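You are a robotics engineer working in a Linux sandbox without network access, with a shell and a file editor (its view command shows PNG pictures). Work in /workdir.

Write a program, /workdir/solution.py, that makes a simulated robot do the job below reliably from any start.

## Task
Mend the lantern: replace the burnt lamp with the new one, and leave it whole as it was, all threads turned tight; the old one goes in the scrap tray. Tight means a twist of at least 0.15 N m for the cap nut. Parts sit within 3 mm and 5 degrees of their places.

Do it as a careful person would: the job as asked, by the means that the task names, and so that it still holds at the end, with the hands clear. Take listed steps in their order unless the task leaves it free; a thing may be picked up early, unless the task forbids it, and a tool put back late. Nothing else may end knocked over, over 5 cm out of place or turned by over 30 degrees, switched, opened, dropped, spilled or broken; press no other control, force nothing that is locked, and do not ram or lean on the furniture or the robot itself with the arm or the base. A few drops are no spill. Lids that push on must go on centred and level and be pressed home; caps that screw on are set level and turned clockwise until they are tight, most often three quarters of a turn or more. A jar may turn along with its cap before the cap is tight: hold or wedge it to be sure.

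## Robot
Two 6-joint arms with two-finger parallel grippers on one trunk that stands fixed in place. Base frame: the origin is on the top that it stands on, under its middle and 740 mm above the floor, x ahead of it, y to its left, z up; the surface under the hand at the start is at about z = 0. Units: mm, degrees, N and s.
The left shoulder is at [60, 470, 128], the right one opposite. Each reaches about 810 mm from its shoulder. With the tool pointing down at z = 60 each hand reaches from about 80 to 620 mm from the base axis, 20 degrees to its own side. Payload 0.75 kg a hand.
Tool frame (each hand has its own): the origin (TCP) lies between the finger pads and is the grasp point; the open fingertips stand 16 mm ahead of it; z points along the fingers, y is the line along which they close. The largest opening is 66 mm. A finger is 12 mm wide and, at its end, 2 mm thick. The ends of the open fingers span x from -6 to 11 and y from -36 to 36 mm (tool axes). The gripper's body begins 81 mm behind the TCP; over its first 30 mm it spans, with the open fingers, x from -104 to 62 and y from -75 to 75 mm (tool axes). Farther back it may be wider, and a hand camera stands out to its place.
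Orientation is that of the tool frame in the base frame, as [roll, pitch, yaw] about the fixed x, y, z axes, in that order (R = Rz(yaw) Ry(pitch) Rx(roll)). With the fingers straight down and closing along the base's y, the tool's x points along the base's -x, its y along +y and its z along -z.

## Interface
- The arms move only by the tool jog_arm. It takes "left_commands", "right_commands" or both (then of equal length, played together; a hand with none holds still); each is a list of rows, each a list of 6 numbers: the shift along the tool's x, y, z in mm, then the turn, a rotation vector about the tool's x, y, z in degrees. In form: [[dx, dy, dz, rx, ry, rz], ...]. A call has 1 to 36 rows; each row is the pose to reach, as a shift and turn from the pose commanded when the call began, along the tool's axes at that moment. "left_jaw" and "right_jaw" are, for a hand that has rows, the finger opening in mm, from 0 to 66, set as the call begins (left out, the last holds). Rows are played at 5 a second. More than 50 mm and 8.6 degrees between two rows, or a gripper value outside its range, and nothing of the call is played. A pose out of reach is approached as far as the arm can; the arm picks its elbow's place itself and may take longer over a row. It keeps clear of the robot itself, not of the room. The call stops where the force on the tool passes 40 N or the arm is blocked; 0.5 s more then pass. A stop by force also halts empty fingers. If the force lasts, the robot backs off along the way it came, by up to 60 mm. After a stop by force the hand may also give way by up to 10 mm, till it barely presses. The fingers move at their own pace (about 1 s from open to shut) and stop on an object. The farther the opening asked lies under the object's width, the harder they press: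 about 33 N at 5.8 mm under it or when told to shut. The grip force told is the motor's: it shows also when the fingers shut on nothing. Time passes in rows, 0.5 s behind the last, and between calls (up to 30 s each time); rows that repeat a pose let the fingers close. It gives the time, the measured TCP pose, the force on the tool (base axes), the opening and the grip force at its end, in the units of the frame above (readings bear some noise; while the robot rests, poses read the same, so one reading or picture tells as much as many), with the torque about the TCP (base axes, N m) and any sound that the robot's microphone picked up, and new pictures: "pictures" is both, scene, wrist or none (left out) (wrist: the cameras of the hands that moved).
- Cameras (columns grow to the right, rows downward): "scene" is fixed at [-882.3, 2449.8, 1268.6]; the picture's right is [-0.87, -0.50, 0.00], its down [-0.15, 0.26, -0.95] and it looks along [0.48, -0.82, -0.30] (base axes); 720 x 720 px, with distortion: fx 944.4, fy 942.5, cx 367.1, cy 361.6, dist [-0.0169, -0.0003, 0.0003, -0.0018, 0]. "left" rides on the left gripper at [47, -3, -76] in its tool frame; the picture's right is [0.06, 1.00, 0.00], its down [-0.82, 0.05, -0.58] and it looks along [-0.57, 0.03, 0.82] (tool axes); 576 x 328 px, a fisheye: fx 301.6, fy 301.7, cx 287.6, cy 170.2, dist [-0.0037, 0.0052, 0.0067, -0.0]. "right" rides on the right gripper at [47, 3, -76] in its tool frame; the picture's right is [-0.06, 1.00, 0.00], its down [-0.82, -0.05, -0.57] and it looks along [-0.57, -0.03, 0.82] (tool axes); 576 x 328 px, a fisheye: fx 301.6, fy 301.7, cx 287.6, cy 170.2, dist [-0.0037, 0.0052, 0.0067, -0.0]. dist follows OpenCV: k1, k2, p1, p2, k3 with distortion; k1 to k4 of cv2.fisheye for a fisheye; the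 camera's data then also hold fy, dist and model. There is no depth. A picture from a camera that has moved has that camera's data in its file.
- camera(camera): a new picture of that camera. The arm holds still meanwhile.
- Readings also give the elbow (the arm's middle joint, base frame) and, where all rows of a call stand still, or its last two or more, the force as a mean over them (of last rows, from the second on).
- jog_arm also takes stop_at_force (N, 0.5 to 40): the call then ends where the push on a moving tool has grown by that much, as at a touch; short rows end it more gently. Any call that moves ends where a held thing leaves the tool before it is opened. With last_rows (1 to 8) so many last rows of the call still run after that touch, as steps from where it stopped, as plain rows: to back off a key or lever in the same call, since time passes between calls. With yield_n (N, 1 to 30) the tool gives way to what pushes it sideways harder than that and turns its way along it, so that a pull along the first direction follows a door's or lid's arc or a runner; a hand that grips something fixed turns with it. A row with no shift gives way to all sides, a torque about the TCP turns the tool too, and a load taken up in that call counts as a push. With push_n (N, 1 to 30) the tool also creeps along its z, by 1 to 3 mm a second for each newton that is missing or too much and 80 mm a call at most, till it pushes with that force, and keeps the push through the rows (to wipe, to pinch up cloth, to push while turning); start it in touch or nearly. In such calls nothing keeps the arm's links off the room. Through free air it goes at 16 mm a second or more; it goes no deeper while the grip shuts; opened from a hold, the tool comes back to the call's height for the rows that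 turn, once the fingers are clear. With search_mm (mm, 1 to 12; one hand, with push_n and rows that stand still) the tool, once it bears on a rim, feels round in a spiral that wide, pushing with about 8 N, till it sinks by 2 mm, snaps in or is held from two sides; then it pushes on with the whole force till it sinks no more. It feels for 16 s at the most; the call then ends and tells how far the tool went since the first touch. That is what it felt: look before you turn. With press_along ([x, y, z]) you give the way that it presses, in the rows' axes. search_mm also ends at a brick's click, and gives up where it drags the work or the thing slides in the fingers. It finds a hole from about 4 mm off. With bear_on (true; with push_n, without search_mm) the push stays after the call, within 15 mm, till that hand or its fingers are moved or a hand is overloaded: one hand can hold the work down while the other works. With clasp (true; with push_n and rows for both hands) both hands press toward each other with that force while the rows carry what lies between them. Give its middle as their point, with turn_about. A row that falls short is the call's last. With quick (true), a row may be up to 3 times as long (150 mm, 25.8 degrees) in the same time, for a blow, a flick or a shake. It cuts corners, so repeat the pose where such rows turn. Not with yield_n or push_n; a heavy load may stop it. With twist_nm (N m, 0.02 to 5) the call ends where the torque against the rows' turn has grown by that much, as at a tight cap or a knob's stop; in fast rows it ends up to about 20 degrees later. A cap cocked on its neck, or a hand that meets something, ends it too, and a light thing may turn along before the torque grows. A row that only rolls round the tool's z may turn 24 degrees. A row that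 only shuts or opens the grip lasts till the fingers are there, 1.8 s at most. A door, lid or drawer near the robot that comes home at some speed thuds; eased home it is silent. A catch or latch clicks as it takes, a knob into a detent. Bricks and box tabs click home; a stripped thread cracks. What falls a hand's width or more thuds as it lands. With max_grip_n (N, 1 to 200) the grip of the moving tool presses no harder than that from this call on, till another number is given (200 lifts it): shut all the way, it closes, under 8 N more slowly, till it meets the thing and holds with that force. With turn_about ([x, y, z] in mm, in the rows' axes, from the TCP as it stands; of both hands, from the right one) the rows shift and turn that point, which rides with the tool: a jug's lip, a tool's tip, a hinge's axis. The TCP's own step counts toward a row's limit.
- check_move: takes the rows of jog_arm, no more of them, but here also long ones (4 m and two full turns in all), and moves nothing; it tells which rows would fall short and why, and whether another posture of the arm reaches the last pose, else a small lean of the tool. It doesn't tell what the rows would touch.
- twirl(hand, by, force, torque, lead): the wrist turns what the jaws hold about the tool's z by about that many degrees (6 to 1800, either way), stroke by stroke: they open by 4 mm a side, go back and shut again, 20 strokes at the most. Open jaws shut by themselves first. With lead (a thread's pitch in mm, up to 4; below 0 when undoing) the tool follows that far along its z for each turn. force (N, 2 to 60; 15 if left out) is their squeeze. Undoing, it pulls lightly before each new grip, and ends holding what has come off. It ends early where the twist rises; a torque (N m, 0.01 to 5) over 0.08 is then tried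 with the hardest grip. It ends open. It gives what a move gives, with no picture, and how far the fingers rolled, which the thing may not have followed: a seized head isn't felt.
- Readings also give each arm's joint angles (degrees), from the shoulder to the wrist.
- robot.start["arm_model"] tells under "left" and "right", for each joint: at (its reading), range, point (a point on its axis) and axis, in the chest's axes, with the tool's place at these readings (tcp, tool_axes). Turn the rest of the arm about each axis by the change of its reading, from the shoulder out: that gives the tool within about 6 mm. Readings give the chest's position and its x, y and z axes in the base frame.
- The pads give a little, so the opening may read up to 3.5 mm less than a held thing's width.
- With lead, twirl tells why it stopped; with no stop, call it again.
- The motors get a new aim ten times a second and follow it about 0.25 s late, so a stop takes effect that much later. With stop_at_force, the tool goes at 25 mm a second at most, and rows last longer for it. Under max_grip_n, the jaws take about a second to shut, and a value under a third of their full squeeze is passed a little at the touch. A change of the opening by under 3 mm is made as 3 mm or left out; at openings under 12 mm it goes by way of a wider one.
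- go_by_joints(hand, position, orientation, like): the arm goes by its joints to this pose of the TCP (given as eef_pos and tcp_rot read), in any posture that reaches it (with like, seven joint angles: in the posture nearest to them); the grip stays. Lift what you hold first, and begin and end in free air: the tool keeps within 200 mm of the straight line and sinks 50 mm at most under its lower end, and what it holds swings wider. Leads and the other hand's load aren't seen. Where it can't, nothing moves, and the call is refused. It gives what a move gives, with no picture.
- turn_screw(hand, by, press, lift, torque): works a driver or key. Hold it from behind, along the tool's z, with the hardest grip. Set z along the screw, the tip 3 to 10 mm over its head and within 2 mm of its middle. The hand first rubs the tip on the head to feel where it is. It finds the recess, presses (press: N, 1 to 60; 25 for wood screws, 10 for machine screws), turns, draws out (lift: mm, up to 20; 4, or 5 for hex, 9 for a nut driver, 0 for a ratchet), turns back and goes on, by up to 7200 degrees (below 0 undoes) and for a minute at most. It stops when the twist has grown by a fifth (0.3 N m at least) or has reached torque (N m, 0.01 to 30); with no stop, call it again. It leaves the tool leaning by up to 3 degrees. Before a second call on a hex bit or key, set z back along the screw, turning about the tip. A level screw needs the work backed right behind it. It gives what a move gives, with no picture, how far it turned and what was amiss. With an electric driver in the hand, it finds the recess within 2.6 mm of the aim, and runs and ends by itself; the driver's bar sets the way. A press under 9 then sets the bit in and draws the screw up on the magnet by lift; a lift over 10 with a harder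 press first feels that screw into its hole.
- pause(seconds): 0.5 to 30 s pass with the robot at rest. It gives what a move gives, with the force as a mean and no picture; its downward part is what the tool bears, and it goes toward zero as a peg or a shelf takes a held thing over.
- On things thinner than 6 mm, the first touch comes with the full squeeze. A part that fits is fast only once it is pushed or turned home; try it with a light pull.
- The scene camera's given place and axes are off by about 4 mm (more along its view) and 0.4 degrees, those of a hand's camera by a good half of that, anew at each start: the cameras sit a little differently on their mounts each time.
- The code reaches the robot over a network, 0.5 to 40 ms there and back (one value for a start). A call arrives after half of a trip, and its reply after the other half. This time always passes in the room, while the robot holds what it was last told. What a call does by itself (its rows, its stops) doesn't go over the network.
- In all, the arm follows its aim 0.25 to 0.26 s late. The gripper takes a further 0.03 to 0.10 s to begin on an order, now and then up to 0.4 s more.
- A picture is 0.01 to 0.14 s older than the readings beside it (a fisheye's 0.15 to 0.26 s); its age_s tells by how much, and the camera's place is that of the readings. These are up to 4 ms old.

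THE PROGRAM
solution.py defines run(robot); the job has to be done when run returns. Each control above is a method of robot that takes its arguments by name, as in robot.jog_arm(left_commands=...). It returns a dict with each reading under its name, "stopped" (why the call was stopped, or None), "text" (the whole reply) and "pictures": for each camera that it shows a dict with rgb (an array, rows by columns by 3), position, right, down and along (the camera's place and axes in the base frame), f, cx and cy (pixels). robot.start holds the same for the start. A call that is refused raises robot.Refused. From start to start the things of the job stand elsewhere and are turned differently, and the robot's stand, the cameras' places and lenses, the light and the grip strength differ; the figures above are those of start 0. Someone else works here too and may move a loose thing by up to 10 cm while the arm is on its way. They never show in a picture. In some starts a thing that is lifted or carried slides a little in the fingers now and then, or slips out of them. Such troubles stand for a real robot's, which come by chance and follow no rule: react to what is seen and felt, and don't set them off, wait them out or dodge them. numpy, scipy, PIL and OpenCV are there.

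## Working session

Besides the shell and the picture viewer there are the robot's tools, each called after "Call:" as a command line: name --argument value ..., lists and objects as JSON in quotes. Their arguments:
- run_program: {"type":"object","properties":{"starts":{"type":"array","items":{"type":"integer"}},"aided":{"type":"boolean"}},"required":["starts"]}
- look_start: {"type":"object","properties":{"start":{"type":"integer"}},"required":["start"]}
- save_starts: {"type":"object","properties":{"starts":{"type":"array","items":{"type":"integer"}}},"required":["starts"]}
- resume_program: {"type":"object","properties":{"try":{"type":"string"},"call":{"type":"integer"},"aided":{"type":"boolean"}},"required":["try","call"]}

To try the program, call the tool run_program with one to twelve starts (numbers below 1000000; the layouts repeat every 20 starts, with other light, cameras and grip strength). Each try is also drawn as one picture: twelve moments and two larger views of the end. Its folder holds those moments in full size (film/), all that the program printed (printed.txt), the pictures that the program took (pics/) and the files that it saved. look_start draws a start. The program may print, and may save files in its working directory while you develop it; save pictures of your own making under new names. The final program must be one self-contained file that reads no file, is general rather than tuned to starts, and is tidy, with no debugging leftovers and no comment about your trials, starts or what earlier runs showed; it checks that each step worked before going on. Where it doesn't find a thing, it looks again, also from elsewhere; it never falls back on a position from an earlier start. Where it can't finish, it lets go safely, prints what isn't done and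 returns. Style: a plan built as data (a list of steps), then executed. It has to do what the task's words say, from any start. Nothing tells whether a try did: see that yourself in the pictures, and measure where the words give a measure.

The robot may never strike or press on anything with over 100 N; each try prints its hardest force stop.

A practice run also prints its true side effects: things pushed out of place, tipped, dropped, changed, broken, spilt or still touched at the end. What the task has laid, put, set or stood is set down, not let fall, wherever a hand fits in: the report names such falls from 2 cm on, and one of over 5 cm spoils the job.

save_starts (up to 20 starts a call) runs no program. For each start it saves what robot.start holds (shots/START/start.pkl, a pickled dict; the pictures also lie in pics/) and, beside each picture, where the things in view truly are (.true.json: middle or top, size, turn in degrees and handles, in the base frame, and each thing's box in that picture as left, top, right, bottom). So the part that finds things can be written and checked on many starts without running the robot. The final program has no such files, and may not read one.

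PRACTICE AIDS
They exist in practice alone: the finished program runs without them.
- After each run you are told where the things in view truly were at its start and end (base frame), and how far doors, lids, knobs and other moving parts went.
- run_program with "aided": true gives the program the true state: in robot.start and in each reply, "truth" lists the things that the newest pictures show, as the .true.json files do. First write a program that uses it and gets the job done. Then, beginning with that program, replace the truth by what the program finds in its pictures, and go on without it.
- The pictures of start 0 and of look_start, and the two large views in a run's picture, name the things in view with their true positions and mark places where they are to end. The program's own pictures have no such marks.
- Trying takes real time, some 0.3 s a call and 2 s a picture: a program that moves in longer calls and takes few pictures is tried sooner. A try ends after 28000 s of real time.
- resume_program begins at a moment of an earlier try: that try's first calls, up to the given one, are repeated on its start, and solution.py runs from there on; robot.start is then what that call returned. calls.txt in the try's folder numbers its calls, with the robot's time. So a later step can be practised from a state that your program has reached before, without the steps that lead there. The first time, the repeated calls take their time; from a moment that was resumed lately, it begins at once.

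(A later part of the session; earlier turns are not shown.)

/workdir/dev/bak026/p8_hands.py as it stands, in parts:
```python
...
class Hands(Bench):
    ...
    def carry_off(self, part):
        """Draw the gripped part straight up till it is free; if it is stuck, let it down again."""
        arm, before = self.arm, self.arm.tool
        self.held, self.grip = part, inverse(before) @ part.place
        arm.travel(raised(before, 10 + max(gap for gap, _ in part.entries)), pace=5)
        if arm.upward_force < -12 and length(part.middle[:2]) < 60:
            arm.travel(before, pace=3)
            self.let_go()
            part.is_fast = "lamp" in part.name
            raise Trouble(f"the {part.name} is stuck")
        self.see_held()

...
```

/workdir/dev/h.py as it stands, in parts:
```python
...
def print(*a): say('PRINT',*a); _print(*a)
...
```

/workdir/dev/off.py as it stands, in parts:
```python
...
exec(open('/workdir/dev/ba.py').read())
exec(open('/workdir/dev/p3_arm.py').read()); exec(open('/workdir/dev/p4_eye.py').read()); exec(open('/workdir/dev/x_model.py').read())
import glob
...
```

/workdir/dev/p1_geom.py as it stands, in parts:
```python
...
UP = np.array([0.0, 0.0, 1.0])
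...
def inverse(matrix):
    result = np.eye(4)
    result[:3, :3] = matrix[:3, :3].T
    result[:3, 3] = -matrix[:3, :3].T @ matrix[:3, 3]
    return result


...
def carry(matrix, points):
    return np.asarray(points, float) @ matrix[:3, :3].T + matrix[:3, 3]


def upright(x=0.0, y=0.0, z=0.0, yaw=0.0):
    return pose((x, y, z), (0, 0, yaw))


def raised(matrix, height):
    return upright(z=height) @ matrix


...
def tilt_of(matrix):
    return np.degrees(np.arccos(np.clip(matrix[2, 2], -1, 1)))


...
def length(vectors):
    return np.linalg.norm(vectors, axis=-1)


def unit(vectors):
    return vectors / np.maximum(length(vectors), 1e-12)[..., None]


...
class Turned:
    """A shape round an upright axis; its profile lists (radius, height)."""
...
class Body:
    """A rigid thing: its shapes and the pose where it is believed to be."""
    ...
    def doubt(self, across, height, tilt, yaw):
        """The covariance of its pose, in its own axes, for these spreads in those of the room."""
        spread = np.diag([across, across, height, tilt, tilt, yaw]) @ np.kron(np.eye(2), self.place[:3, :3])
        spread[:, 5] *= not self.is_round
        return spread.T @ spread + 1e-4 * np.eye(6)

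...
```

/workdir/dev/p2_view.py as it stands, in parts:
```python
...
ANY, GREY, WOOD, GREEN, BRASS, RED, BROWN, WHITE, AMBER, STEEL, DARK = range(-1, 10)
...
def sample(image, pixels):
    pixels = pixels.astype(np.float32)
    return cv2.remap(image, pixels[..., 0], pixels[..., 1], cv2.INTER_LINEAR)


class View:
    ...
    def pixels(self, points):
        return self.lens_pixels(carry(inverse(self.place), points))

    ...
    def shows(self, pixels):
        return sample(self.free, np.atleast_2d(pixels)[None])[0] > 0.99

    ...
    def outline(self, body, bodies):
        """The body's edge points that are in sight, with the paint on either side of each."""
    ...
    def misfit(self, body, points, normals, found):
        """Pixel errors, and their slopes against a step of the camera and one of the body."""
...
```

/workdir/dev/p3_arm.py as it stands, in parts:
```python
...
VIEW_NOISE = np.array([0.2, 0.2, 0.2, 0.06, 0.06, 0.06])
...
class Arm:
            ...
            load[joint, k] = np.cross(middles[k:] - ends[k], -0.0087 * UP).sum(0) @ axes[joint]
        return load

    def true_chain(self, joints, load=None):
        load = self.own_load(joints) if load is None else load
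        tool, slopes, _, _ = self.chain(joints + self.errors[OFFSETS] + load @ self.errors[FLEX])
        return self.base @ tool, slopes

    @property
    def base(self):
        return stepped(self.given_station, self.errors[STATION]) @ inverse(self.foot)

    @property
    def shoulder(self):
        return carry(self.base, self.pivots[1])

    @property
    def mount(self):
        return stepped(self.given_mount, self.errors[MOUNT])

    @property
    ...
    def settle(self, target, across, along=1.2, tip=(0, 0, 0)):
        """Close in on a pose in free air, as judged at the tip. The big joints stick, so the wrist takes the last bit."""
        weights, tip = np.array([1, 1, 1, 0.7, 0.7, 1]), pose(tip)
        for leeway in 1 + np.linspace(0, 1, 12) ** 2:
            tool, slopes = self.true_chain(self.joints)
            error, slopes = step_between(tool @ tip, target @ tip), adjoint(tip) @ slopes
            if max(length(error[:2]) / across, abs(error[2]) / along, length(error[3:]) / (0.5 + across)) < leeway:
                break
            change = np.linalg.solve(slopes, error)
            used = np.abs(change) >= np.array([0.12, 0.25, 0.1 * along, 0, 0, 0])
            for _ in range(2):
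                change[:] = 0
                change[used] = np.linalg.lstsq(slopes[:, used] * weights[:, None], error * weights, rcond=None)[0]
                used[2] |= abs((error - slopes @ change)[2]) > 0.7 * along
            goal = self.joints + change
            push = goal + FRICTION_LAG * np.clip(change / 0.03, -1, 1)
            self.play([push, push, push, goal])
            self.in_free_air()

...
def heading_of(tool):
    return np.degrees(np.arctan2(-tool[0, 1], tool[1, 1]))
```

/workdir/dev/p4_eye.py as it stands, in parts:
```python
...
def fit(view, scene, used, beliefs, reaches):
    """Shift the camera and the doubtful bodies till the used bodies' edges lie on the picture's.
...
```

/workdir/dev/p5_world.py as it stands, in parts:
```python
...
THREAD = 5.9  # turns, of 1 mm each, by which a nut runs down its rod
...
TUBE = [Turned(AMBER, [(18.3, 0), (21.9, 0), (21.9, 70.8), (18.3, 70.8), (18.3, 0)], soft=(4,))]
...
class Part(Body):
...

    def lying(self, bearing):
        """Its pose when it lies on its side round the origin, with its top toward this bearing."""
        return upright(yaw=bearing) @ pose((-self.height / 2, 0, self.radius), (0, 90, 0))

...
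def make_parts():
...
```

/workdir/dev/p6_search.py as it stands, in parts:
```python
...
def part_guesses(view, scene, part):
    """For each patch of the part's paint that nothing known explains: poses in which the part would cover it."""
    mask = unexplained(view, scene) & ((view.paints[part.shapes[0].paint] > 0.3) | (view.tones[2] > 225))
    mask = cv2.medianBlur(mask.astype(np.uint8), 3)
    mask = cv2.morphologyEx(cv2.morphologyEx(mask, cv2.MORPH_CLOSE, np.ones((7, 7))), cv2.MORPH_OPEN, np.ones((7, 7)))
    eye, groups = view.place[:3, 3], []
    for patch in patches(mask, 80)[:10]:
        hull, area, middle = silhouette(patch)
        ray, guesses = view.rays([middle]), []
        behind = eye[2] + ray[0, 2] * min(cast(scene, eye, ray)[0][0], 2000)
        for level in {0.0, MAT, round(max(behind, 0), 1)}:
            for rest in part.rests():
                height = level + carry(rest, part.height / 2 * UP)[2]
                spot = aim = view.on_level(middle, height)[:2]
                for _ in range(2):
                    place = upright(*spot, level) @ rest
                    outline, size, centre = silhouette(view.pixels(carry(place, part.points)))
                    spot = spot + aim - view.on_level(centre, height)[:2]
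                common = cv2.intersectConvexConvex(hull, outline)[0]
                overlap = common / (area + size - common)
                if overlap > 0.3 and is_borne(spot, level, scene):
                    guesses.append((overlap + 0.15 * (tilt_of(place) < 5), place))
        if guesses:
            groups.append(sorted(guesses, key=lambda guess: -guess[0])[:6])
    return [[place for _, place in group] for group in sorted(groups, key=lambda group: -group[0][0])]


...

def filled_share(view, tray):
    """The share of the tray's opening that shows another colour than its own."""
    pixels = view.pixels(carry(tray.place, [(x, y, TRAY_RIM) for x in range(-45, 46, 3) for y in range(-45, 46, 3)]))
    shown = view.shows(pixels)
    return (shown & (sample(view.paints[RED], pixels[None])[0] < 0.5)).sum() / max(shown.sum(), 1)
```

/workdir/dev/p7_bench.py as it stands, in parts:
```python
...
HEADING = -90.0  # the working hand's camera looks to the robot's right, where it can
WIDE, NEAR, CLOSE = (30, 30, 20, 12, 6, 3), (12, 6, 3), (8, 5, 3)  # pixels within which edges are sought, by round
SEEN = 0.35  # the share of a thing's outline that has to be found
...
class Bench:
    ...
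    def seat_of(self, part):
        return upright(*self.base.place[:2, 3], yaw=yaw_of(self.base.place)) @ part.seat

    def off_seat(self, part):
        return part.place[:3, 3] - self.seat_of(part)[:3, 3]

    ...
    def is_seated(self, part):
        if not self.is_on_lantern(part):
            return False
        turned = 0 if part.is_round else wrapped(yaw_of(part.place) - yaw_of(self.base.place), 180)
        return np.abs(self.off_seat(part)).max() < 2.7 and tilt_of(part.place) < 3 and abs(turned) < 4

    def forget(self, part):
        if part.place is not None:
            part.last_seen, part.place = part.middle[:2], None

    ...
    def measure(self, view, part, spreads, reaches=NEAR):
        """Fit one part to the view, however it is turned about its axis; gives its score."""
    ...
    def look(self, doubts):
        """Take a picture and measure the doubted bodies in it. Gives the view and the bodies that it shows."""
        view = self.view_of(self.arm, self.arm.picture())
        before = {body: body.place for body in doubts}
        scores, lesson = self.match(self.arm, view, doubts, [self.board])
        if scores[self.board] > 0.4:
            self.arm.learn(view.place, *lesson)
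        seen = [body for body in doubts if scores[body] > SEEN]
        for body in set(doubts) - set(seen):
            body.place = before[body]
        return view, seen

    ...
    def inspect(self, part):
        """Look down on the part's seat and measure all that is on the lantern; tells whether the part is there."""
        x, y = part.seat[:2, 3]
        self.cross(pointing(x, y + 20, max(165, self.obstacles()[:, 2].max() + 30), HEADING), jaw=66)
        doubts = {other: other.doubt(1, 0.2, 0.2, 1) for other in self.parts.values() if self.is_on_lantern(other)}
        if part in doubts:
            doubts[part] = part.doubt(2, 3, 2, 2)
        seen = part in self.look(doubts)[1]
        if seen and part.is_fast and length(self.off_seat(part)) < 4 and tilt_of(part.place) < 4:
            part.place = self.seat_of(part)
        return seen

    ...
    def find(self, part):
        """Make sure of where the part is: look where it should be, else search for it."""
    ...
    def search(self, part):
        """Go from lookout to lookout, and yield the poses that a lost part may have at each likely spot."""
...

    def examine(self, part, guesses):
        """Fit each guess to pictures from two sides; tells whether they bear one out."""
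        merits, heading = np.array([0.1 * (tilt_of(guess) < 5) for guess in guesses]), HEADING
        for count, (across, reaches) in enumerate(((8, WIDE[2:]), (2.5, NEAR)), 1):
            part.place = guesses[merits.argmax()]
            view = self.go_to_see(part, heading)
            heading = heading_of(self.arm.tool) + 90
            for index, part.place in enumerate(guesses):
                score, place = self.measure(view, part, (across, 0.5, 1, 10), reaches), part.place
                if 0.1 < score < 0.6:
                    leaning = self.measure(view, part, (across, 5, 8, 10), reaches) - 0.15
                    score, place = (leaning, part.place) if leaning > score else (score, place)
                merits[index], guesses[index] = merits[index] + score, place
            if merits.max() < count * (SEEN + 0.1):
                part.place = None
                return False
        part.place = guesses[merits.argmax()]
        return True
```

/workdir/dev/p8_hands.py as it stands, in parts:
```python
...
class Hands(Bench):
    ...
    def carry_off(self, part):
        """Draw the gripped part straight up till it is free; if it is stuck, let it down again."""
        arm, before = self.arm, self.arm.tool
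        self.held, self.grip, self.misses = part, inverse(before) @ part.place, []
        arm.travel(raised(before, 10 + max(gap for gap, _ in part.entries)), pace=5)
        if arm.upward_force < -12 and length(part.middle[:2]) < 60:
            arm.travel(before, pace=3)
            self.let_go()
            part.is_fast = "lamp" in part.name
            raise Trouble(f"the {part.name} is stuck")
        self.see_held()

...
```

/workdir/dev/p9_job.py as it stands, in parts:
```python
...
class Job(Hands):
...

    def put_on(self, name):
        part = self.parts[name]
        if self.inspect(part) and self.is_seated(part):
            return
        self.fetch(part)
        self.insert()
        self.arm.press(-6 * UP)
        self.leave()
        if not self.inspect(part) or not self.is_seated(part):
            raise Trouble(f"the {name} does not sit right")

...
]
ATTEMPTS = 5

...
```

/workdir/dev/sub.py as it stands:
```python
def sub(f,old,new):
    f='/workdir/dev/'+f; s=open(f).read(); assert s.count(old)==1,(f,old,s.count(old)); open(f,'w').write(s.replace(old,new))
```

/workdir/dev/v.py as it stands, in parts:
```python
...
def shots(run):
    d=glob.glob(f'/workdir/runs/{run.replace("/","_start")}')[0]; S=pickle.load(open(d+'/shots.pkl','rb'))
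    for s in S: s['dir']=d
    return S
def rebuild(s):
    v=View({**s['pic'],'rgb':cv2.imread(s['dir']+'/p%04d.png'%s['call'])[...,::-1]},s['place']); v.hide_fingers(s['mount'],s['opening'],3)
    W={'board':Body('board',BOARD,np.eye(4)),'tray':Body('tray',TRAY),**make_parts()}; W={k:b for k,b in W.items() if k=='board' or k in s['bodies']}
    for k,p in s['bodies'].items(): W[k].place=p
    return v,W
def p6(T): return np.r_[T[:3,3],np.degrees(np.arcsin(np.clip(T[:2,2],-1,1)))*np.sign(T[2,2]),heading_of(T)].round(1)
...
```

View /workdir/tmp/a.png

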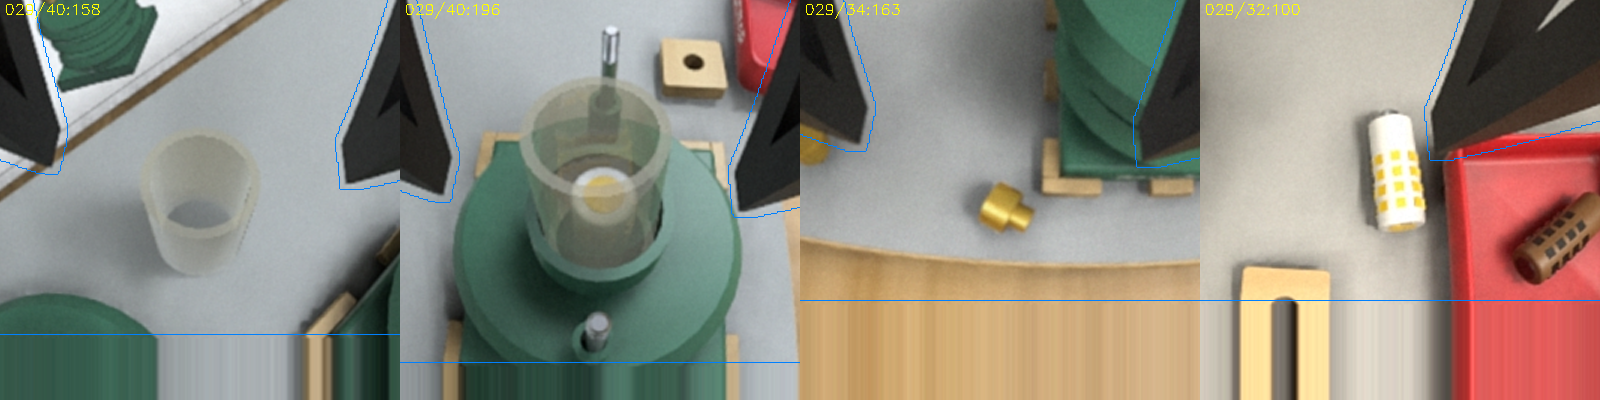

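```bash
cd /workdir && g(){ awk -F'[# ]' -v a=$2 -v b=$3 '$2>=a && $2<=b' runs/029_start$1/dbg.txt | grep -E "  $4|GUESS" | sed 's/  */ /g' | cut -c1-100; echo; }; g 32 403 411 "new lamp"; g 39 397 405 "new lamp"; g 34 647 655 "left nut"
```

```text
#403 GUESSES [ 44.4 -177.5 25.2 -90. 0. 180. ] [-253.9 -70.3 0. 0. 0. -0. ] [ 176. -416.7 25.2 -15. 
#407 new lamp 0.64 [ 49.1 -174.8 25.3 -86.4 -3.6 -176.4] TRUE-me [ 0.4 -0.2 -0.3] tilt 90
#407 new lamp 0.58 [ -20. -178.8 25.3 86.9 3.1 3.1] TRUE-me [ 6.5 0.1 -0.3] tilt 90
#407 new lamp 0.70 [ -21.6 -177.5 29.7 82.4 6.1 6.1] TRUE-me [ 8.3 -2.8 -7.3] tilt 90
#407 new lamp 0.57 [ -19.9 -179.3 25.3 86.2 3.8 3.8] TRUE-me [ 6.5 0.2 -0.4] tilt 90
#407 new lamp 0.69 [ -21.5 -177.6 29.7 82.3 6.2 6.2] TRUE-me [ 8.3 -2.8 -7.2] tilt 90
#407 new lamp 0.67 [ 49.1 -174.7 25.3 86.1 3.9 -176.1] TRUE-me [ 0.4 -0.2 -0.3] tilt 90
#407 new lamp 0.57 [ -20.1 -176.7 25.3 -89.5 -0.5 0.5] TRUE-me [ 6.6 -0.6 -0.2] tilt 90
#407 new lamp 0.70 [ -21.6 -177.4 29.9 82.7 5.9 5.9] TRUE-me [ 8.4 -2.8 -7.3] tilt 90
#407 new lamp 0.42 [ 49.9 -181.1 25.2 -77.8 12.2 167.8] TRUE-me [-1.1 -2.6 -0.3] tilt 90
#407 new lamp 0.71 [ 49.3 -174.8 25.7 -80.8 0.7 179.2] TRUE-me [-0.2 -2.6 -5.8] tilt 90
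#411 new lamp 0.60 [ 49.8 -175. 25.4 -86.2 -3.8 -176.2] TRUE-me [-0.4 0.1 -0.5] tilt 90
#411 new lamp 0.72 [ 48.8 -173.8 30.4 -86.1 -3.9 -176.1] TRUE-me [ 0.6 -1. -5.5] tilt 90
#411 new lamp 0.70 [ -19.5 -179.6 25.3 86.3 3.7 3.7] TRUE-me [ 6. 0.5 -0.5] tilt 90
#411 new lamp 0.70 [ -19.5 -179.6 25.3 86.2 3.8 3.8] TRUE-me [ 6. 0.5 -0.5] tilt 90
#411 new lamp 0.60 [ 49.8 -174.9 25.4 -86.1 -3.9 -176.1] TRUE-me [-0.4 0.1 -0.5] tilt 90
#411 new lamp 0.71 [ 48.8 -173.8 30.4 -86.1 -3.9 -176.1] TRUE-me [ 0.6 -1. -5.5] tilt 90
#411 new lamp 0.70 [ -19.4 -179.4 25.3 86.5 3.5 3.5] TRUE-me [ 6. 0.4 -0.4] tilt 90
#411 new lamp 0.58 [ 49.1 -175. 25.7 -80.5 -1.6 -178.6] TRUE-me [-0. -1.2 -5.9] tilt 90
#411 new lamp 0.72 [ 48.2 -173.8 30.4 -86. -3.5 -176.6] TRUE-me [ 1.2 -1.3 -6.5] tilt 90

#397 GUESSES [ 49.2 -150.8 25.2 -75. 15. 165. ] [-280.3 -61.4 11.2 15. -75. -75. ] [ 184.2 -415.1 25
#401 new lamp 0.68 [ 53. -149.5 25.3 -76.3 13.7 166.3] TRUE-me [-0.4 0. 0.5] tilt 90
#401 new lamp 0.64 [ -14.7 -133.3 25.3 76.7 -13.3 -13.3] TRUE-me [ 6.1 -1.5 0.6] tilt 90
#401 new lamp 0.64 [ 54.7 -149.6 25.3 -76.5 13.5 166.5] TRUE-me [-2. 0.3 0.4] tilt 90
#401 new lamp 0.67 [ -14.8 -133.5 25.3 77.1 -12.9 -12.9] TRUE-me [ 6.1 -1.5 0.6] tilt 90
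#401 new lamp 0.67 [ 53. -149.7 25.3 -76. 14. 166. ] TRUE-me [-0.4 0.1 0.5] tilt 90
#401 new lamp 0.63 [ -14.7 -133. 25.3 76.3 -13.7 -13.7] TRUE-me [ 6.1 -1.5 0.6] tilt 90
#405 new lamp 0.61 [ 53.6 -149.3 25.4 -76.6 13.4 166.6] TRUE-me [-0.9 -0. 0.3] tilt 90
#405 new lamp 0.73 [ -14. -132.9 25.4 76.1 -13.9 -13.9] TRUE-me [ 5.4 -1.6 0.4] tilt 90
#405 new lamp 0.60 [ 53.7 -149.3 25.4 -76.6 13.4 166.6] TRUE-me [-1. -0. 0.2] tilt 90
#405 new lamp 0.73 [ -14. -132.9 25.4 76.1 -13.9 -13.9] TRUE-me [ 5.4 -1.6 0.4] tilt 90
#405 new lamp 0.62 [ 53.6 -149.3 25.4 -76.6 13.4 166.6] TRUE-me [-0.9 -0. 0.3] tilt 90
#405 new lamp 0.73 [ -14. -132.8 25.4 76.1 -13.9 -13.9] TRUE-me [ 5.4 -1.6 0.4] tilt 90

#647 GUESSES [-78.5 90.4 14. 0. 0. -0. ] [-150.6 49.9 0. 0. 0. -0. ]
#651 left nut 0.45 [-79.5 86.9 14. -0. -0.1 0. ] TRUE-me [-0.5 -2.9 -1.2] tilt 90
#651 left nut 0.55 [-78.5 87.6 14.3 -3.2 -3.4 0.1] TRUE-me [-0.9 -3. -1.5] tilt 90
#651 left nut 0.43 [-67.3 87.2 25. -88.6 1.4 178.6] TRUE-me [-1.5 -3.5 -1. ] tilt 90
#651 left nut 0.42 [-67.4 86.6 25.4 -86.3 3.5 176.5] TRUE-me [-1.4 -3.3 -1.6] tilt 90
#651 left nut 0.41 [-67.8 84.4 25. 76.4 -13.6 166.4] TRUE-me [-1.3 -3. -1. ] tilt 90
#651 left nut 0.38 [-67.7 84.5 25.5 77.1 -12.9 167.1] TRUE-me [-1.4 -3.1 -1.4] tilt 90
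#651 left nut 0.26 [-89.4 87.7 25. -89. -1. 1. ] TRUE-me [-1.8 -3.9 -1. ] tilt 90
#651 left nut 0.26 [-89.4 87.3 23.8 86.5 3.5 3.5] TRUE-me [-1.8 -4. 0.2] tilt 90
#651 left nut 0.42 [-79.1 84.8 36.1 -0. -0.1 0. ] TRUE-me [-0.9 -0.8 -0.9] tilt 90
#651 left nut 0.47 [-79.6 83.7 37.8 -0.9 -4.6 0. ] TRUE-me [-0.6 -0.6 -2.6] tilt 90
#651 left nut 0.29 [-88.7 85.7 25. 75.2 14.8 14.8] TRUE-me [-2.2 -4.5 -1. ] tilt 90
#651 left nut 0.27 [-88.7 85.8 25.1 75.3 14.6 14.6] TRUE-me [-2.1 -4.6 -1.4] tilt 90
#655 left nut 0.46 [-80.3 85.4 14. -0.1 -0.2 0. ] TRUE-me [ 0.4 -1.4 -1.2] tilt 90
#655 left nut 0.49 [-80. 84.9 13.1 -4.3 3.2 -0.1] TRUE-me [ 0.8 -1.6 -0.2] tilt 90
#655 left nut 0.48 [-65.5 85.6 25. -85.2 4.8 175.2] TRUE-me [-3.4 -2.5 -1.1] tilt 90
#655 left nut 0.49 [-65.5 84.6 26.3 -81.3 8.4 171.6] TRUE-me [-3.4 -2.2 -2.7] tilt 90
#655 left nut 0.49 [-65.3 84.2 25. -80.4 9.6 170.4] TRUE-me [-3.7 -2.1 -1.1] tilt 90
#655 left nut 0.45 [-65.6 84.1 26.1 -79.8 9.9 170.1] TRUE-me [-3.4 -2.1 -2.6] tilt 90
#655 left nut 0.19 [-91.6 87.4 25. 87.1 -2.9 -2.9] TRUE-me [ 0.5 -2.9 -1. ] tilt 90
#655 left nut 0.22 [-92.7 88.4 24.6 81.9 -8.1 -8.1] TRUE-me [ 1.6 -2.9 -0.6] tilt 90
#655 left nut 0.43 [-78.9 86.3 36.1 -0.1 -0. -0. ] TRUE-me [-1.1 -2.3 -0.9] tilt 90
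#655 left nut 0.48 [-79.1 86.4 35.5 -0.6 -1.9 0. ] TRUE-me [-1. -2.8 -0.4] tilt 90
#655 left nut 0.27 [-91. 85.5 25. 74.3 15.7 15.7] TRUE-me [ 0.2 -4.5 -1. ] tilt 90
#655 left nut 0.26 [-91.4 85.5 24.8 -75.3 -14.6 14.6] TRUE-me [ 0.6 -4.3 -0.5] tilt 90
```

```bash
cd /workdir && cat > /tmp/c.py <<'E'
import sys; sys.argv=['x']; exec(open('/workdir/dev/v.py').read().split("if __name__")[0])
ims=[]
for r,calls in (('029/32',(407,411,832,836)),('029/39',(401,405,683,687)),('029/33',(398,402)),('029/36',(416,420)),('029/37',(432,436)),('029/40',(439,443))):
    S=shots(r)
    for c in calls:
        s=[s for s in S if s['call']==c][-1]; v,W=rebuild(s); x,y=v.pixels(W['new lamp'].middle).astype(int)
        im=cv2.copyMakeBorder(v.rgb.astype(np.uint8),70,70,70,70,0)[y:y+140,x:x+140]; ims.append(cv2.resize(im,(210,210),interpolation=cv2.INTER_CUBIC))
cv2.imwrite('/workdir/tmp/a.png',np.vstack([np.hstack(ims[:8]),np.hstack(ims[8:])])[...,::-1])
E
python3 /tmp/c.py
```

```text
(no output)
```

View /workdir/tmp/a.png

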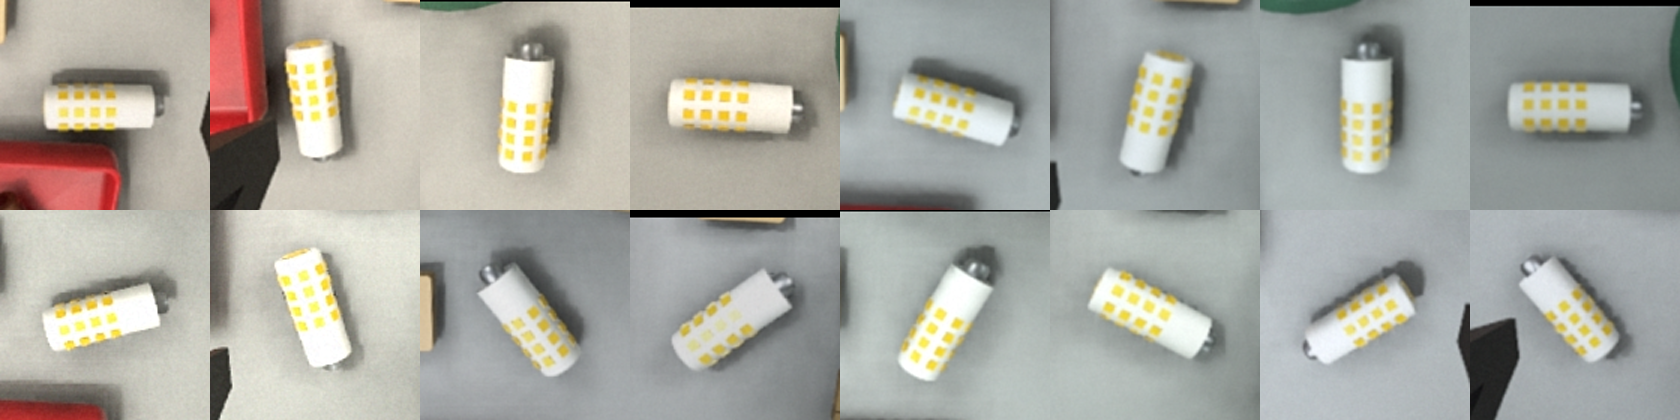

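```bash
cd /workdir && b(){ echo "--- $1 $2"; grep -m${4:-1} -B$3 "PRINT.*$2" runs/029_start$1/dbg.txt | grep -v " look \|PRINT" | sed 's/  */ /g; s/Tz.* w / w /' | cut -c1-${5:-110} | tail -$3; }; b 39 "has been moved" 7; b 38 "out of reach" 5 1 330; b 39 "40 N" 8; b 37 "was asked" 6;  echo 36; awk '/=== STEP 10/,/=== STEP 11/' runs/029_start36/dbg.txt | grep -E "grip l|EXAM|PRINT|new lamp.*tilt" | awk -F'[# ]' '$2>=420 && $2<560 && $2!=l {print} {l=$2}' | sed 's/  */ /g; s/F .* w / w /' | cut -c1-100 | grep -E "grip l|PRINT"
```

```text
--- 39 has been moved
#431 travel l t 698.0 [169.7 81. 164.9 0.1 0.3 -89.8] F [1.5, -1.1, -0.3]  w 66.1 0.0 q6 -54
#433 new lamp 0.68 [201.5 66.4 25.3 -84.7 5.3 174.7] TRUE-me [-6.1 -0.3 -0.4] tilt 90
#435 travel l t 705.8 [132.1 74. 68.2 -34.8 3. -4.9] F [1.4, -0.9, -1.8]  w 33.9 0.2 q6 74
#437 new lamp 0.35 [200. 66.7 25.4 -84.8 5.2 174.8] TRUE-me [-4.6 -0.5 -0.6] tilt 90
--- 38 out of reach
#478 >> check_move left hand would fall short: row 19 (row 19: the arm would meet the robot's body; short by 9.0 mm and 0.0 degrees; another posture of the arm reaches the last pose)
#481 travel l t 737.9 [ -78.4 276.7 74.1 -23.1 -26.9 -130.9] F [1.5, -3.4, -3.8]  w 54.7 0.0 q6 -47
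#483 tube 0.88 [ -25.5 339.7 35.7 41. 49. -131. ] TRUE-me [ 0.8 -0.9 0.7] tilt 90
#484 >> jog_arm left hand out of reach, approached as far as the arm can: row 3 (row 3: the arm would meet the robot's body; short by 7.0 mm and 0.0 degrees)
--- 39 40 N
#902 tube 0.33 [-1.3 8.8 78.5 0.2 -9.1 -0.5] TRUE-me [ 0.2 -1.2 6.5] tilt 179
#902 tube 0.41 [-1.9 -6.4 79.9 1.1 8.8 0.2] TRUE-me [0.2 2.9 5.1] tilt 179
#902 tube 0.54 [-1.2 1.1 77.4 0.6 -0.2 -0.1] TRUE-me [-0.2 1.1 7.1] tilt 179
#902 grip [ 1. -1.1 -1. -5. 1.8 -90.2]
#903 travel l t 1357.7 [ -0.7 -5.4 141.7 0.7 -2.9 -90.4] F [1.5, -5.3, 16.5]  w 41.6 27.0 q6 -32
#906 >> jog_arm stops so far: 1, the hardest at 40 N | stopped in row 3 (left hand): the force on the tool pas
--- 37 was asked
#645 upper ring 0.91 [ -0.4 2. 106.6 0.4 -1.3 0.1] TRUE-me [ 0.2 -0.6 -0.1] tilt 1
#645 grip [ 2.4 0.2 -0.6 0.1 -0. -89.9]
#646 travel l t 972.6 [ -0.8 -1.6 138. 0.1 -0.4 -89.8] F [3.1, -6.1, 1.0]  w 54.0 27.1 q6 -31
#656 settle 10 [-0.3 -0.5 -1.8 -0.1 -0.3 0.1]
#657 dip_through l t 987.8 [ -0.2 -1.3 133.7 0.1 -0.5 -89.7] F [-3.9, 7.6, 8.6]  w 54.0 26.5 q6 -31
#658 >> jog_arm stopped in row 9 (left hand): the force on the tool changed by as much as was asked; the comma
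36
#435 grip l t 695.1 [ 22.3 -137.1 33.6 0.2 0.1 -50.1]  w 21.6 32.9 q6 14
#446 grip l t 713.5 [153. 71.6 33.8 1. 0.2 175.6]  w 32.3 0.2 q6 -146
#460 grip l t 734.2 [158.1 70.2 36.2 -9.6 1. -5.1]  w 21.3 33.0 q6 39
#470 grip l t 745.1 [160.1 69.7 36.4 -9.1 1.2 -5.2]  w 32.3 0.1 q6 38
#486 grip l t 768.6 [159.4 70. 35. -9.4 0.8 -5. ]  w 21.3 33.3 q6 39
#496 grip l t 779.6 [157.8 69.9 34.9 -8.7 1.1 -5.1]  w 32.3 0.0 q6 38
#512 grip l t 803.1 [158.1 70.1 35. -9.9 0.7 -5.4]  w 21.3 32.3 q6 39
#522 grip l t 813.9 [158.8 70.8 34.8 -9.3 1. -5.5]  w 32.3 0.0 q6 38
#537 grip l t 838.1 [155.5 70.9 34.8 -35.1 3.3 -6.1]  w 21.3 32.8 q6 78
#549 grip l t 858.8 [ 137.3 59.7 59.4 -13.1 -52.5 -105.7]  w 32.3 0.1 q6 -50
#551 PRINT push the new lamp in: the new lamp does not stand up
```

```bash
cd /workdir && python3 - <<'E'
import pickle,re,numpy as np
np.set_printoptions(precision=1,suppress=True,linewidth=200)
for st in (38,37,33):
    t=open(f'runs/029_start{st}/dbg.txt').read().split('=== STEP 12')[1].split('=== STEP')[0]; L=pickle.load(open(f'runs/029_start{st}/log.pkl','rb'))
    print(st,*[re.sub(' +',' ',l)[:90] for l in t.split('\n') if re.search('  (tube|base) ',l)][:2],sep='\n')
    last=''
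    for l in t.split('\n'):
        if '  upper ring' in l: last=l
        if 'settle' in l: se=l
        if 'dip_through' in l:
            c=int(last.split()[0][1:]); T=L[c-1][2]['truth']; tb=[(x['centre'],x['tilt']) for x in T if 'tube' in x['name']]
            print(re.sub(' +',' ',l[l.index('['):l.index('Tz')]),'|',re.sub(' +',' ',last[last.index('TRUE')+7:]),tb[:1],se.split()[2])
E
```

```text
38
#633 base 0.87 [-0.8 1.1 0.3 0.2 -0.2 0. ] TRUE-me [ 0.6 -0.9 -0.3] tilt 0
#633 tube 0.96 [-1.4 1.9 40.8 0.4 -0.3 59.9] TRUE-me [ 0.1 -0.7 -0.3] tilt 0
[ -0.6 -0.9 144.9 0.8 -1.1 -89.9] F [-3.5, 5.7, -2.4]  |  [ 0.1 -0.1 0.3] tilt 1 [([289.0, 111.0, 76.0], 0)] 2
[ -0.9 -0.8 138.8 0.3 -0.4 -89.9] F [-6.1, 8.3, 11.4]  |  [-0.3 -0.8 -0.6] tilt 1 [([289.0, 111.0, 76.0], 0)] 7
[ -0.8 -1. 138.9 0.1 -0.6 -89.9] F [-1.8, 1.8, 10.1]  |  [-0.2 -0.6 0.2] tilt 0 [([289.0, 111.0, 76.0], 0)] 6
[ -0.9 -0.9 138.8 0.3 -1. -89.9] F [-0.4, 1.0, 12.1]  |  [-0.3 0.3 -0.2] tilt 0 [([289.0, 111.0, 76.0], 0)] 1
[ -0.4 -0.8 138.6 0.3 -1.3 -89.9] F [-3.7, 7.7, 10.6]  |  [-0.1 0.1 0.3] tilt 0 [([289.0, 111.0, 76.0], 0)] 2
[ -1.2 -1.4 138.8 0.4 -1.7 -89.9] F [-2.0, 5.6, 11.0]  |  [0. 0.2 0.1] tilt 0 [([289.0, 111.0, 76.0], 0)] 6
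[ -0.9 -0.7 138.6 0.4 -2.2 -89.9] F [-4.3, 7.3, 8.9]  |  [ 0.4 -0.5 0.3] tilt 0 [([289.0, 111.0, 76.0], 0)] 8
[ -1.4 -2.1 138.5 0.5 -2.6 -90. ] F [-4.2, 7.1, 9.0]  |  [ 0. -0.1 0.3] tilt 0 [([289.0, 111.0, 76.0], 0)] 8
[ -0.8 -0.8 138.4 0.4 -2.8 -90. ] F [-5.6, 9.0, 11.4]  |  [ 0.2 -0.7 -0.3] tilt 0 [([289.0, 111.0, 76.0], 0)] 12
[ -1.4 -0.5 138.5 -0. -2.8 -89.9] F [-0.2, -0.6, 17.7]  |  [ 0.1 -0. -0.3] tilt 0 [([289.0, 111.0, 76.0], 0)] 12
[ -1.1 -0.5 138.5 0.2 -3.6 -89.8] F [-0.1, 0.2, 15.7]  |  [ 0.2 -0.1 -0.3] tilt 0 [([289.0, 111.0, 76.0], 0)] 12
[ -1.2 -1.8 146. 0.4 -0.7 -89.9] F [-0.2, 0.7, 2.1]  |  [-0.2 -0.3 -0.4] tilt 1 [([289.0, 111.0, 76.0], 0)] 5
[ -1.4 -1. 138.4 0.2 -0.5 -89.9] F [-3.8, 8.1, 6.4]  |  [ 0.2 -0.1 -0.1] tilt 1 [([289.0, 111.0, 76.0], 0)] 5
[ -1.5 -2.4 134. 0.3 -1.3 -89.7] F [-1.9, 4.7, 2.1]  |  [-0.4 0.2 -0.3] tilt 0 [([289.0, 111.0, 76.0], 0)] 2
37
#614 base 0.80 [-0.4 1. 0.1 0.3 -0.2 0.1] TRUE-me [ 0.1 -0.8 -0.1] tilt 0
#614 tube 0.80 [-1.4 0.5 40.8 0.2 -0.4 -0.1] TRUE-me [ 0.3 -0.3 -0.3] tilt 0
[ -0.2 -1.2 143. 0.4 -1.2 -89.8] F [-1.8, 4.5, -0.9]  |  [-0.4 0.3 0.2] tilt 1 [([289.0, 110.0, 76.0], 0)] 9
[ -0.2 -1.3 133.7 0.1 -0.5 -89.7] F [-3.9, 7.6, 8.6]  |  [ 0.2 -0.6 -0.1] tilt 1 [([289.0, 110.0, 76.0], 0)] 10
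[ 0.1 -0.5 144.5 0.9 -0.7 -89.8] F [0.0, 1.6, 1.5]  |  [-0.2 -0.6 -0.1] tilt 1 [([289.0, 110.0, 76.0], 0)] 9
[ -0.8 -0.8 128.5 0.9 -0.6 -90. ] F [2.0, -1.0, 2.5]  |  [ 0. -0.4 0.3] tilt 1 [([289.0, 110.0, 76.0], 0)] 10
33
#565 base 0.87 [-0.5 0.5 0.3 0.3 -0.2 0. ] TRUE-me [ 0.2 -0.3 -0.3] tilt 0
#565 tube 0.83 [ 0.8 -0.3 40.8 0.4 0.1 -0.3] TRUE-me [-0.1 -0.8 -0.3] tilt 0
[ 0.1 -1.5 144.6 0.7 -1. -89.7] F [-0.6, 1.0, 2.0]  |  [ 0.1 -0.6 -0.4] tilt 1 [([291.0, 109.0, 76.0], 0)] 5
[ 1. -2.7 138. 0.1 -0.2 -89.9] F [-4.2, 8.3, 11.6]  |  [ 0.1 -0.1 -0.1] tilt 1 [([291.0, 109.0, 76.0], 0)] 6
[ 0.7 -3.3 138. 0.2 -0.4 -89.8] F [-1.2, 1.6, 14.2]  |  [-0.3 -0.2 -0.3] tilt 0 [([291.0, 110.0, 76.0], 0)] 2
[ 0.8 -2.6 130.6 0.8 -1.5 -89.9] F [0.0, -0.2, 2.6]  |  [-0.4 -0. 0.1] tilt 0 [([291.0, 109.0, 76.0], 0)] 6
```

```bash
cd /workdir && cat > /tmp/e.py <<'E'
exec(open('/workdir/dev/sub.py').read())
s=open('/workdir/dev/p7_bench.py').read()
s=s[:s.index('    def examine(self')]+'''    def weigh(self, view, part, across, reaches):
        """Fit the part as it is guessed to rest, or else propped up on something; gives the merit of the fit."""
        score, place, level = self.measure(view, part, (across, 0.5, 1, 10), reaches), part.place, part.underside
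        if 0.1 < score < 0.6:
            propped = self.measure(view, part, (across, 5, 8, 10), reaches) - 0.15
            if propped > score and part.underside > level - 3:
                score, place = propped, part.place
        part.place = place
        return score + (chips_on_top(view, part) if part.name == "new lamp" else 0)

    def examine(self, part, guesses):
        """Fit each guess to pictures from two sides; tells whether they bear one out."""
        ranking, heading = [(0.1 * (tilt_of(guess) < 5), guess) for guess in guesses], HEADING
        for count, (across, reaches) in enumerate(((8, WIDE[2:]), (2.5, NEAR)), 1):
            part.place = ranking[0][1]
            view = self.go_to_see(part, heading)
            heading = heading_of(self.arm.tool) + 90
            for index, (merit, part.place) in enumerate(ranking):
                ranking[index] = merit + self.weigh(view, part, across, reaches), part.place
            ranking = sorted(ranking, key=lambda entry: -entry[0])[:6]
            if ranking[0][0] < count * (SEEN + 0.1):
                part.place = None
                return False
        part.place = ranking[0][1]
        return True
'''
open('/workdir/dev/p7_bench.py','w').write(s)
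sub('p7_bench.py','''Gives the view and the bodies that it shows."""''','''Gives the view, and the scores of those it shows."""''')
sub('p7_bench.py','seen = [body for body in doubts if scores[body] > SEEN]','seen = {body: scores[body] for body in doubts if scores[body] > SEEN}')
sub('p7_bench.py','''measure all that is on the lantern; tells whether the part is there."""''','''measure all that is on the lantern; gives the part's score, if seen."""''')
sub('p7_bench.py','''        seen = part in self.look(doubts)[1]
        if seen and part.is_fast and length(self.off_seat(part)) < 4 and tilt_of(part.place) < 4:
            part.place = self.seat_of(part)
        return seen''','''        score = self.look(doubts)[1].get(part, 0)
        if score and part.is_fast and length(self.off_seat(part)) < 4 and tilt_of(part.place) < 4:
            part.place = self.seat_of(part)
        return score''')
sub('p5_world.py','''    def lying(self''','''    @property
    def underside(self):
        return carry(self.place, self.points)[:, 2].min()

    def lying(self''')
sub('p6_search.py','''key=lambda guess: -guess[0])[:6])''','''key=lambda guess: -guess[0])[:26])''')
sub('p6_search.py','''def filled_share(''','''def chips_on_top(view, lamp):
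    """How much more yellow the new lamp shows near its top, where its chips belong, than near its foot."""
    foot, top = sample(cv2.blur(view.paints[BRASS], (17, 17)), view.pixels(carry(lamp.place, [[18 * UP, 52 * UP]])))[0]
    return top - foot


def filled_share(''')
sub('p3_arm.py','''            if max(length(error[:2]) / across, abs(error[2]) / along, length(error[3:]) / (0.5 + across)) < leeway:
                break''','''            miss = max(length(error[:2]) / across, abs(error[2]) / along, length(error[3:]) / (0.5 + across))
            if miss < leeway or self.upward_force > 12:
                break''')
sub('p8_hands.py','''        self.held, self.grip, self.misses = part, inverse(before) @ part.place, []
''','''        self.held, self.grip = part, inverse(before) @ part.place
        if self.slant < 15:
            self.misses = []
''')
sub('p9_job.py','ATTEMPTS = 5','ATTEMPTS = 8')
sub('p9_job.py','''    def put_on(self, name):
        part = self.parts[name]
        if self.inspect(part) and self.is_seated(part):
            return''','''    def sits_right(self, part):
        """A faint match is not trusted till pictures from two more sides bear it out."""
        score = self.inspect(part)
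        if 0 < score < 0.6:
            self.forget(part)
            self.find(part)
        return score > 0 and self.is_seated(part)

    def put_on(self, name):
        part = self.parts[name]
        if self.sits_right(part):
            return''')
sub('p9_job.py','''        if not self.inspect(part) or not self.is_seated(part):''','''        if not self.sits_right(part):''')
E
python3 /tmp/e.py; cat > dev/ex.py <<'E'
# offline replay of examine:  python3 dev/ex.py  (list of run, guess call, part)
import sys,time; A=sys.argv[1:]; exec(open('/workdir/dev/v.py').read().split("if __name__")[0])
class J(Job):
    def __init__(s): s.held=s.arm=None
    def match(s,arm,view,doubts,sure=(),reaches=NEAR):
        view.place=s.cam; sc,*l=fit(view,list(s.W.values()),list(doubts),{view:(s.cam,np.diag(VIEW_NOISE**2)),**{b:(b.place,d) for b,d in doubts.items()}},reaches); return sc,l
    def go_to_see(s,part,h=0):
        c=s.calls.pop(0); v,s.W=rebuild([x for x in s.S if x['call']==c][0]); s.W[part.name]=part; s.cam=v.place; s.arm=type('a',(),{'tool':np.eye(4)}); return v
for a in A:
    r,name,g,*calls=a.split(':'); j=J(); j.S=shots(r); j.calls=list(map(int,calls)); part=make_parts()[name]; t=time.time()
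    if g=='seat': G=[raised(part.seat,x) for x in (0,THREAD,*(e[0] for e in part.entries))]
    else:
        v,W=rebuild([x for x in j.S if x['call']==int(g)][0]); W.pop(name,0); G=part_guesses(v,list(W.values()),part)[0]
    w=J.weigh; M=[]; j.weigh=lambda *a: M.append(w(j,*a)) or M[-1]
    print(a,len(G),j.examine(part,G) and p6(part.place),np.sort(M[:len(G)])[::-1][:4],np.array(M[len(G):]),'%.0fs'%(time.time()-t))
E
python3 dev/ex.py "029/32:new lamp:403:407:411" "029/39:new lamp:397:401:405" "029/36:new lamp:412:416:420" "029/34:left nut:647:651:655" "029/40:tube:611:615:619" "029/39:tube:867:871:875" "029/40:tube:seat:704:704" "029/38:tube:seat:633:633"
```

```text
029/32:new lamp:403:407:411 22 [  47.7 -172.9   33.1  -85.9   -4.1 -175.9] [1.   0.99 0.95 0.93] [0.71 0.7  0.7  0.87 0.64 0.72] 4s
029/39:new lamp:397:401:405 22 [  52.3 -148.9   29.   -76.4   13.3  166.7] [0.99 0.94 0.94 0.9 ] [0.84 0.83 0.83 0.98 0.35 0.58] 3s
029/36:new lamp:412:416:420 26 [ -8.9 -99.7  25.3  40.  -50.  -50. ] [1.06 1.06 1.06 0.9 ] [0.93 0.93 0.93 0.96 0.11 0.39] 4s
029/34:left nut:647:651:655 26 [-84.4  74.9  24.9 -25.5 -64.5  64.5] [0.89 0.87 0.86 0.68] [0.99 0.99 0.99 0.99 0.41 0.49] 3s
029/40:tube:611:615:619 13 [141.4  69.2  14.1   0.2   0.1   0. ] [0.54 0.24 0.23 0.21] [0.48 0.   0.   0.02 0.01 0.01] 3s
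029/39:tube:867:871:875 13 [171.8  40.8  13.9   0.3  -0.   -0. ] [0.45 0.2  0.19 0.19] [0.36 0.   0.   0.   0.03 0.02] 3s
029/40:tube:seat:704:704 4 [-0.3 -0.2 53.1  2.7 -2.3 -0.1] [0.52 0.52 0.46 0.39] [0.52 0.66 0.52 0.4 ] 1s
029/38:tube:seat:633:633 4 [-1.4  1.5 40.7  0.4 -0.  -0. ] [0.95 0.51 0.39 0.18] [0.96 0.7  0.38 0.2 ] 1s
```

```bash
cd /workdir && cat > /tmp/c.py <<'E'
import sys; exec(open('/workdir/dev/v.py').read().split("if __name__")[0])
for r,c,xy in (('029/39',871,(171.8,40.8)),('029/39',875,(171.8,40.8)),('029/40',607,(141.4,69.2)),('029/39',938,(-.3,279.9))):
    s=[s for s in shots(r) if s['call']==c][0]; v,W=rebuild(s); p=W['tube']; p.place=upright(*xy,14)
    sc=fit(v,list(W.values()),[p],{v:(v.place,np.diag(VIEW_NOISE**2)),p:(p.place,p.doubt(4,.3,.5,6))},NEAR)[0][p]
    P,N,pa,d=v.outline(p,list(W.values())); f,q=v.match(carry(p.place,P),N,pa,3); e=v.misfit(p,P,N,f)[0]; f2,q2=v.match(carry(p.place,P),N,pa*0-1,3); e2=v.misfit(p,P,N,f2)[0]
    cl=pa[0]!=pa[1]; print(r,c,'%.2f'%sc,p.place[:2,3],end=' ')
    for n,m in (('top',P[:,2]>70),('hi',(P[:,2]>35)&(P[:,2]<70)),('lo',(P[:,2]>.1)&(P[:,2]<35)),('b.out',(P[:,2]<.1)&(length(P[:,:2])>20)),('b.in',(P[:,2]<.1)&(length(P[:,:2])<20))):
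        m=m&cl; w=d[m].sum()+1e-9; print('| %s n%.0f %.2f/%.2f'%(n,w,(d*np.minimum(1.5*q,1)*(abs(e)<1.3))[m].sum()/w,(d*np.minimum(1.5*q2,1)*(abs(e2)<1.3))[m].sum()/w),end=' ')
    px=v.pixels(carry(p.place,[(21*np.cos(a),21*np.sin(a),z) for a in np.arange(0,6.28,.3) for z in (10,35,60)])); t=v.tones[1]-.5*v.tones[0]
    print('tone',np.percentile(sample(t,px[None]),[20,50,80]).round(3).tolist())
E
python3 /tmp/c.py
```

```text
029/39 871 0.45 [171.82  40.84] | top n49 0.64/0.64 | hi n1 0.41/0.41 | lo n0 0.07/0.50 | b.out n19 0.03/0.67 | b.in n13 0.35/0.60 tone [-0.096, -0.065, -0.041]
029/39 875 0.41 [171.99  40.77] | top n48 0.49/0.65 | hi n3 0.56/0.56 | lo n1 0.12/1.00 | b.out n19 0.01/0.27 | b.in n12 0.73/0.95 tone [-0.09, -0.06, -0.039]
029/40 607 0.44 [141.54  69.32] | top n48 0.62/0.62 | hi n1 1.00/1.00 | lo n1 0.00/1.00 | b.out n19 0.01/0.51 | b.in n13 0.39/0.74 tone [-0.091, -0.072, -0.038]
029/39 938 0.54 [ -0.09 279.68] | top n46 0.69/0.69 | hi n2 0.65/0.65 | lo n1 0.00/1.00 | b.out n19 0.00/0.29 | b.in n13 0.77/1.00 tone [-0.089, -0.063, -0.037]
```

```bash
cd /workdir && cat > /tmp/c.py <<'E'
import sys; exec(open('/workdir/dev/v.py').read().split("if __name__")[0])
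T2=[Turned(AMBER,[(18.3,0),(18.4,0),(18.4,12),(21.9,12),(21.9,70.8),(18.3,70.8),(18.3,0)],soft=(1,2,3,6)),Turned(ANY,[(18.4,0),(21.9,0),(21.9,12)],soft=(0,2))]
T3=[Turned(AMBER,[(18.3,12),(21.9,12),(21.9,70.8),(18.3,70.8),(18.3,12)],soft=(0,1,4)),Turned(ANY,[(18.3,12),(18.3,0),(21.9,0),(21.9,12)],soft=(0,3))]
res={}; rng=np.random.default_rng(0)
for st in range(32,42):
    done=set()
    for s in shots(f'029/{st}'):
        t=[t for t in s['truth'] if 'tube' in t['name']]
        if 'tube' not in s['doubts'] or s['call'] in done or not t: continue
        done.add(s['call']); true=np.array(t[0]['centre'])-(290,110,0); P=s['bodies']['tube']
        if length(carry(P,35.4*UP)-true)>2.5 or s['scores']['tube']<.3 or length(s['bodies'].get('upper ring',P)[:2,3])<9: continue
        kind='held' if s['held'] else 'seated' if length(true[:2])<9 else 'lying' if tilt_of(P)>60 else 'mat'
        off=upright(*rng.normal(0,1,2)); far=upright(*unit(rng.normal(0,1,2))*rng.uniform(20,60)); row=[]
        for sh in (TUBE,T3):
            for o in (off,far):
                v,W=rebuild(s); p=W['tube']=Body('tube',sh,o@P)
                sc=fit(v,list(W.values()),[p],{v:(v.place,np.diag(VIEW_NOISE**2)),p:(p.place,s['doubts']['tube'])},NEAR)[0][p]; e=carry(p.place,35.4*UP)-true
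                row+=[sc,length(e[:2]),abs(e[2])] if o is off else [sc if length(e)>8 else 0]
        res.setdefault(kind,[]).append(row)
for k,r in res.items(): r=np.array(r); print(k,len(r),'\n mean',r.mean(0),'\n min ',r.min(0),'\n max ',r.max(0))
E
python3 /tmp/c.py
```

```text
seated 31 
 mean [0.84 0.64 0.18 0.05 0.85 0.63 0.18 0.05] 
 min  [0.64 0.19 0.02 0.   0.65 0.13 0.02 0.  ] 
 max  [0.97 1.31 0.56 0.17 0.97 1.29 0.61 0.18]
held 79 
 mean [0.69 0.85 0.69 0.07 0.71 0.87 0.61 0.08] 
 min  [0.24 0.03 0.   0.   0.29 0.02 0.01 0.  ] 
 max  [0.94 3.05 4.07 0.29 0.94 3.64 3.85 0.32]
mat 46 
 mean [0.58 0.68 0.46 0.04 0.8  0.68 0.45 0.06] 
 min  [0.44 0.07 0.21 0.   0.53 0.1  0.19 0.  ] 
 max  [0.82 2.21 0.72 0.2  0.97 2.04 0.74 0.18]
lying 34 
 mean [0.77 0.81 0.38 0.13 0.78 0.8  0.37 0.15] 
 min  [0.46 0.07 0.   0.01 0.51 0.07 0.   0.02] 
 max  [0.9  1.78 1.13 0.38 0.91 1.76 1.11 0.37]
```

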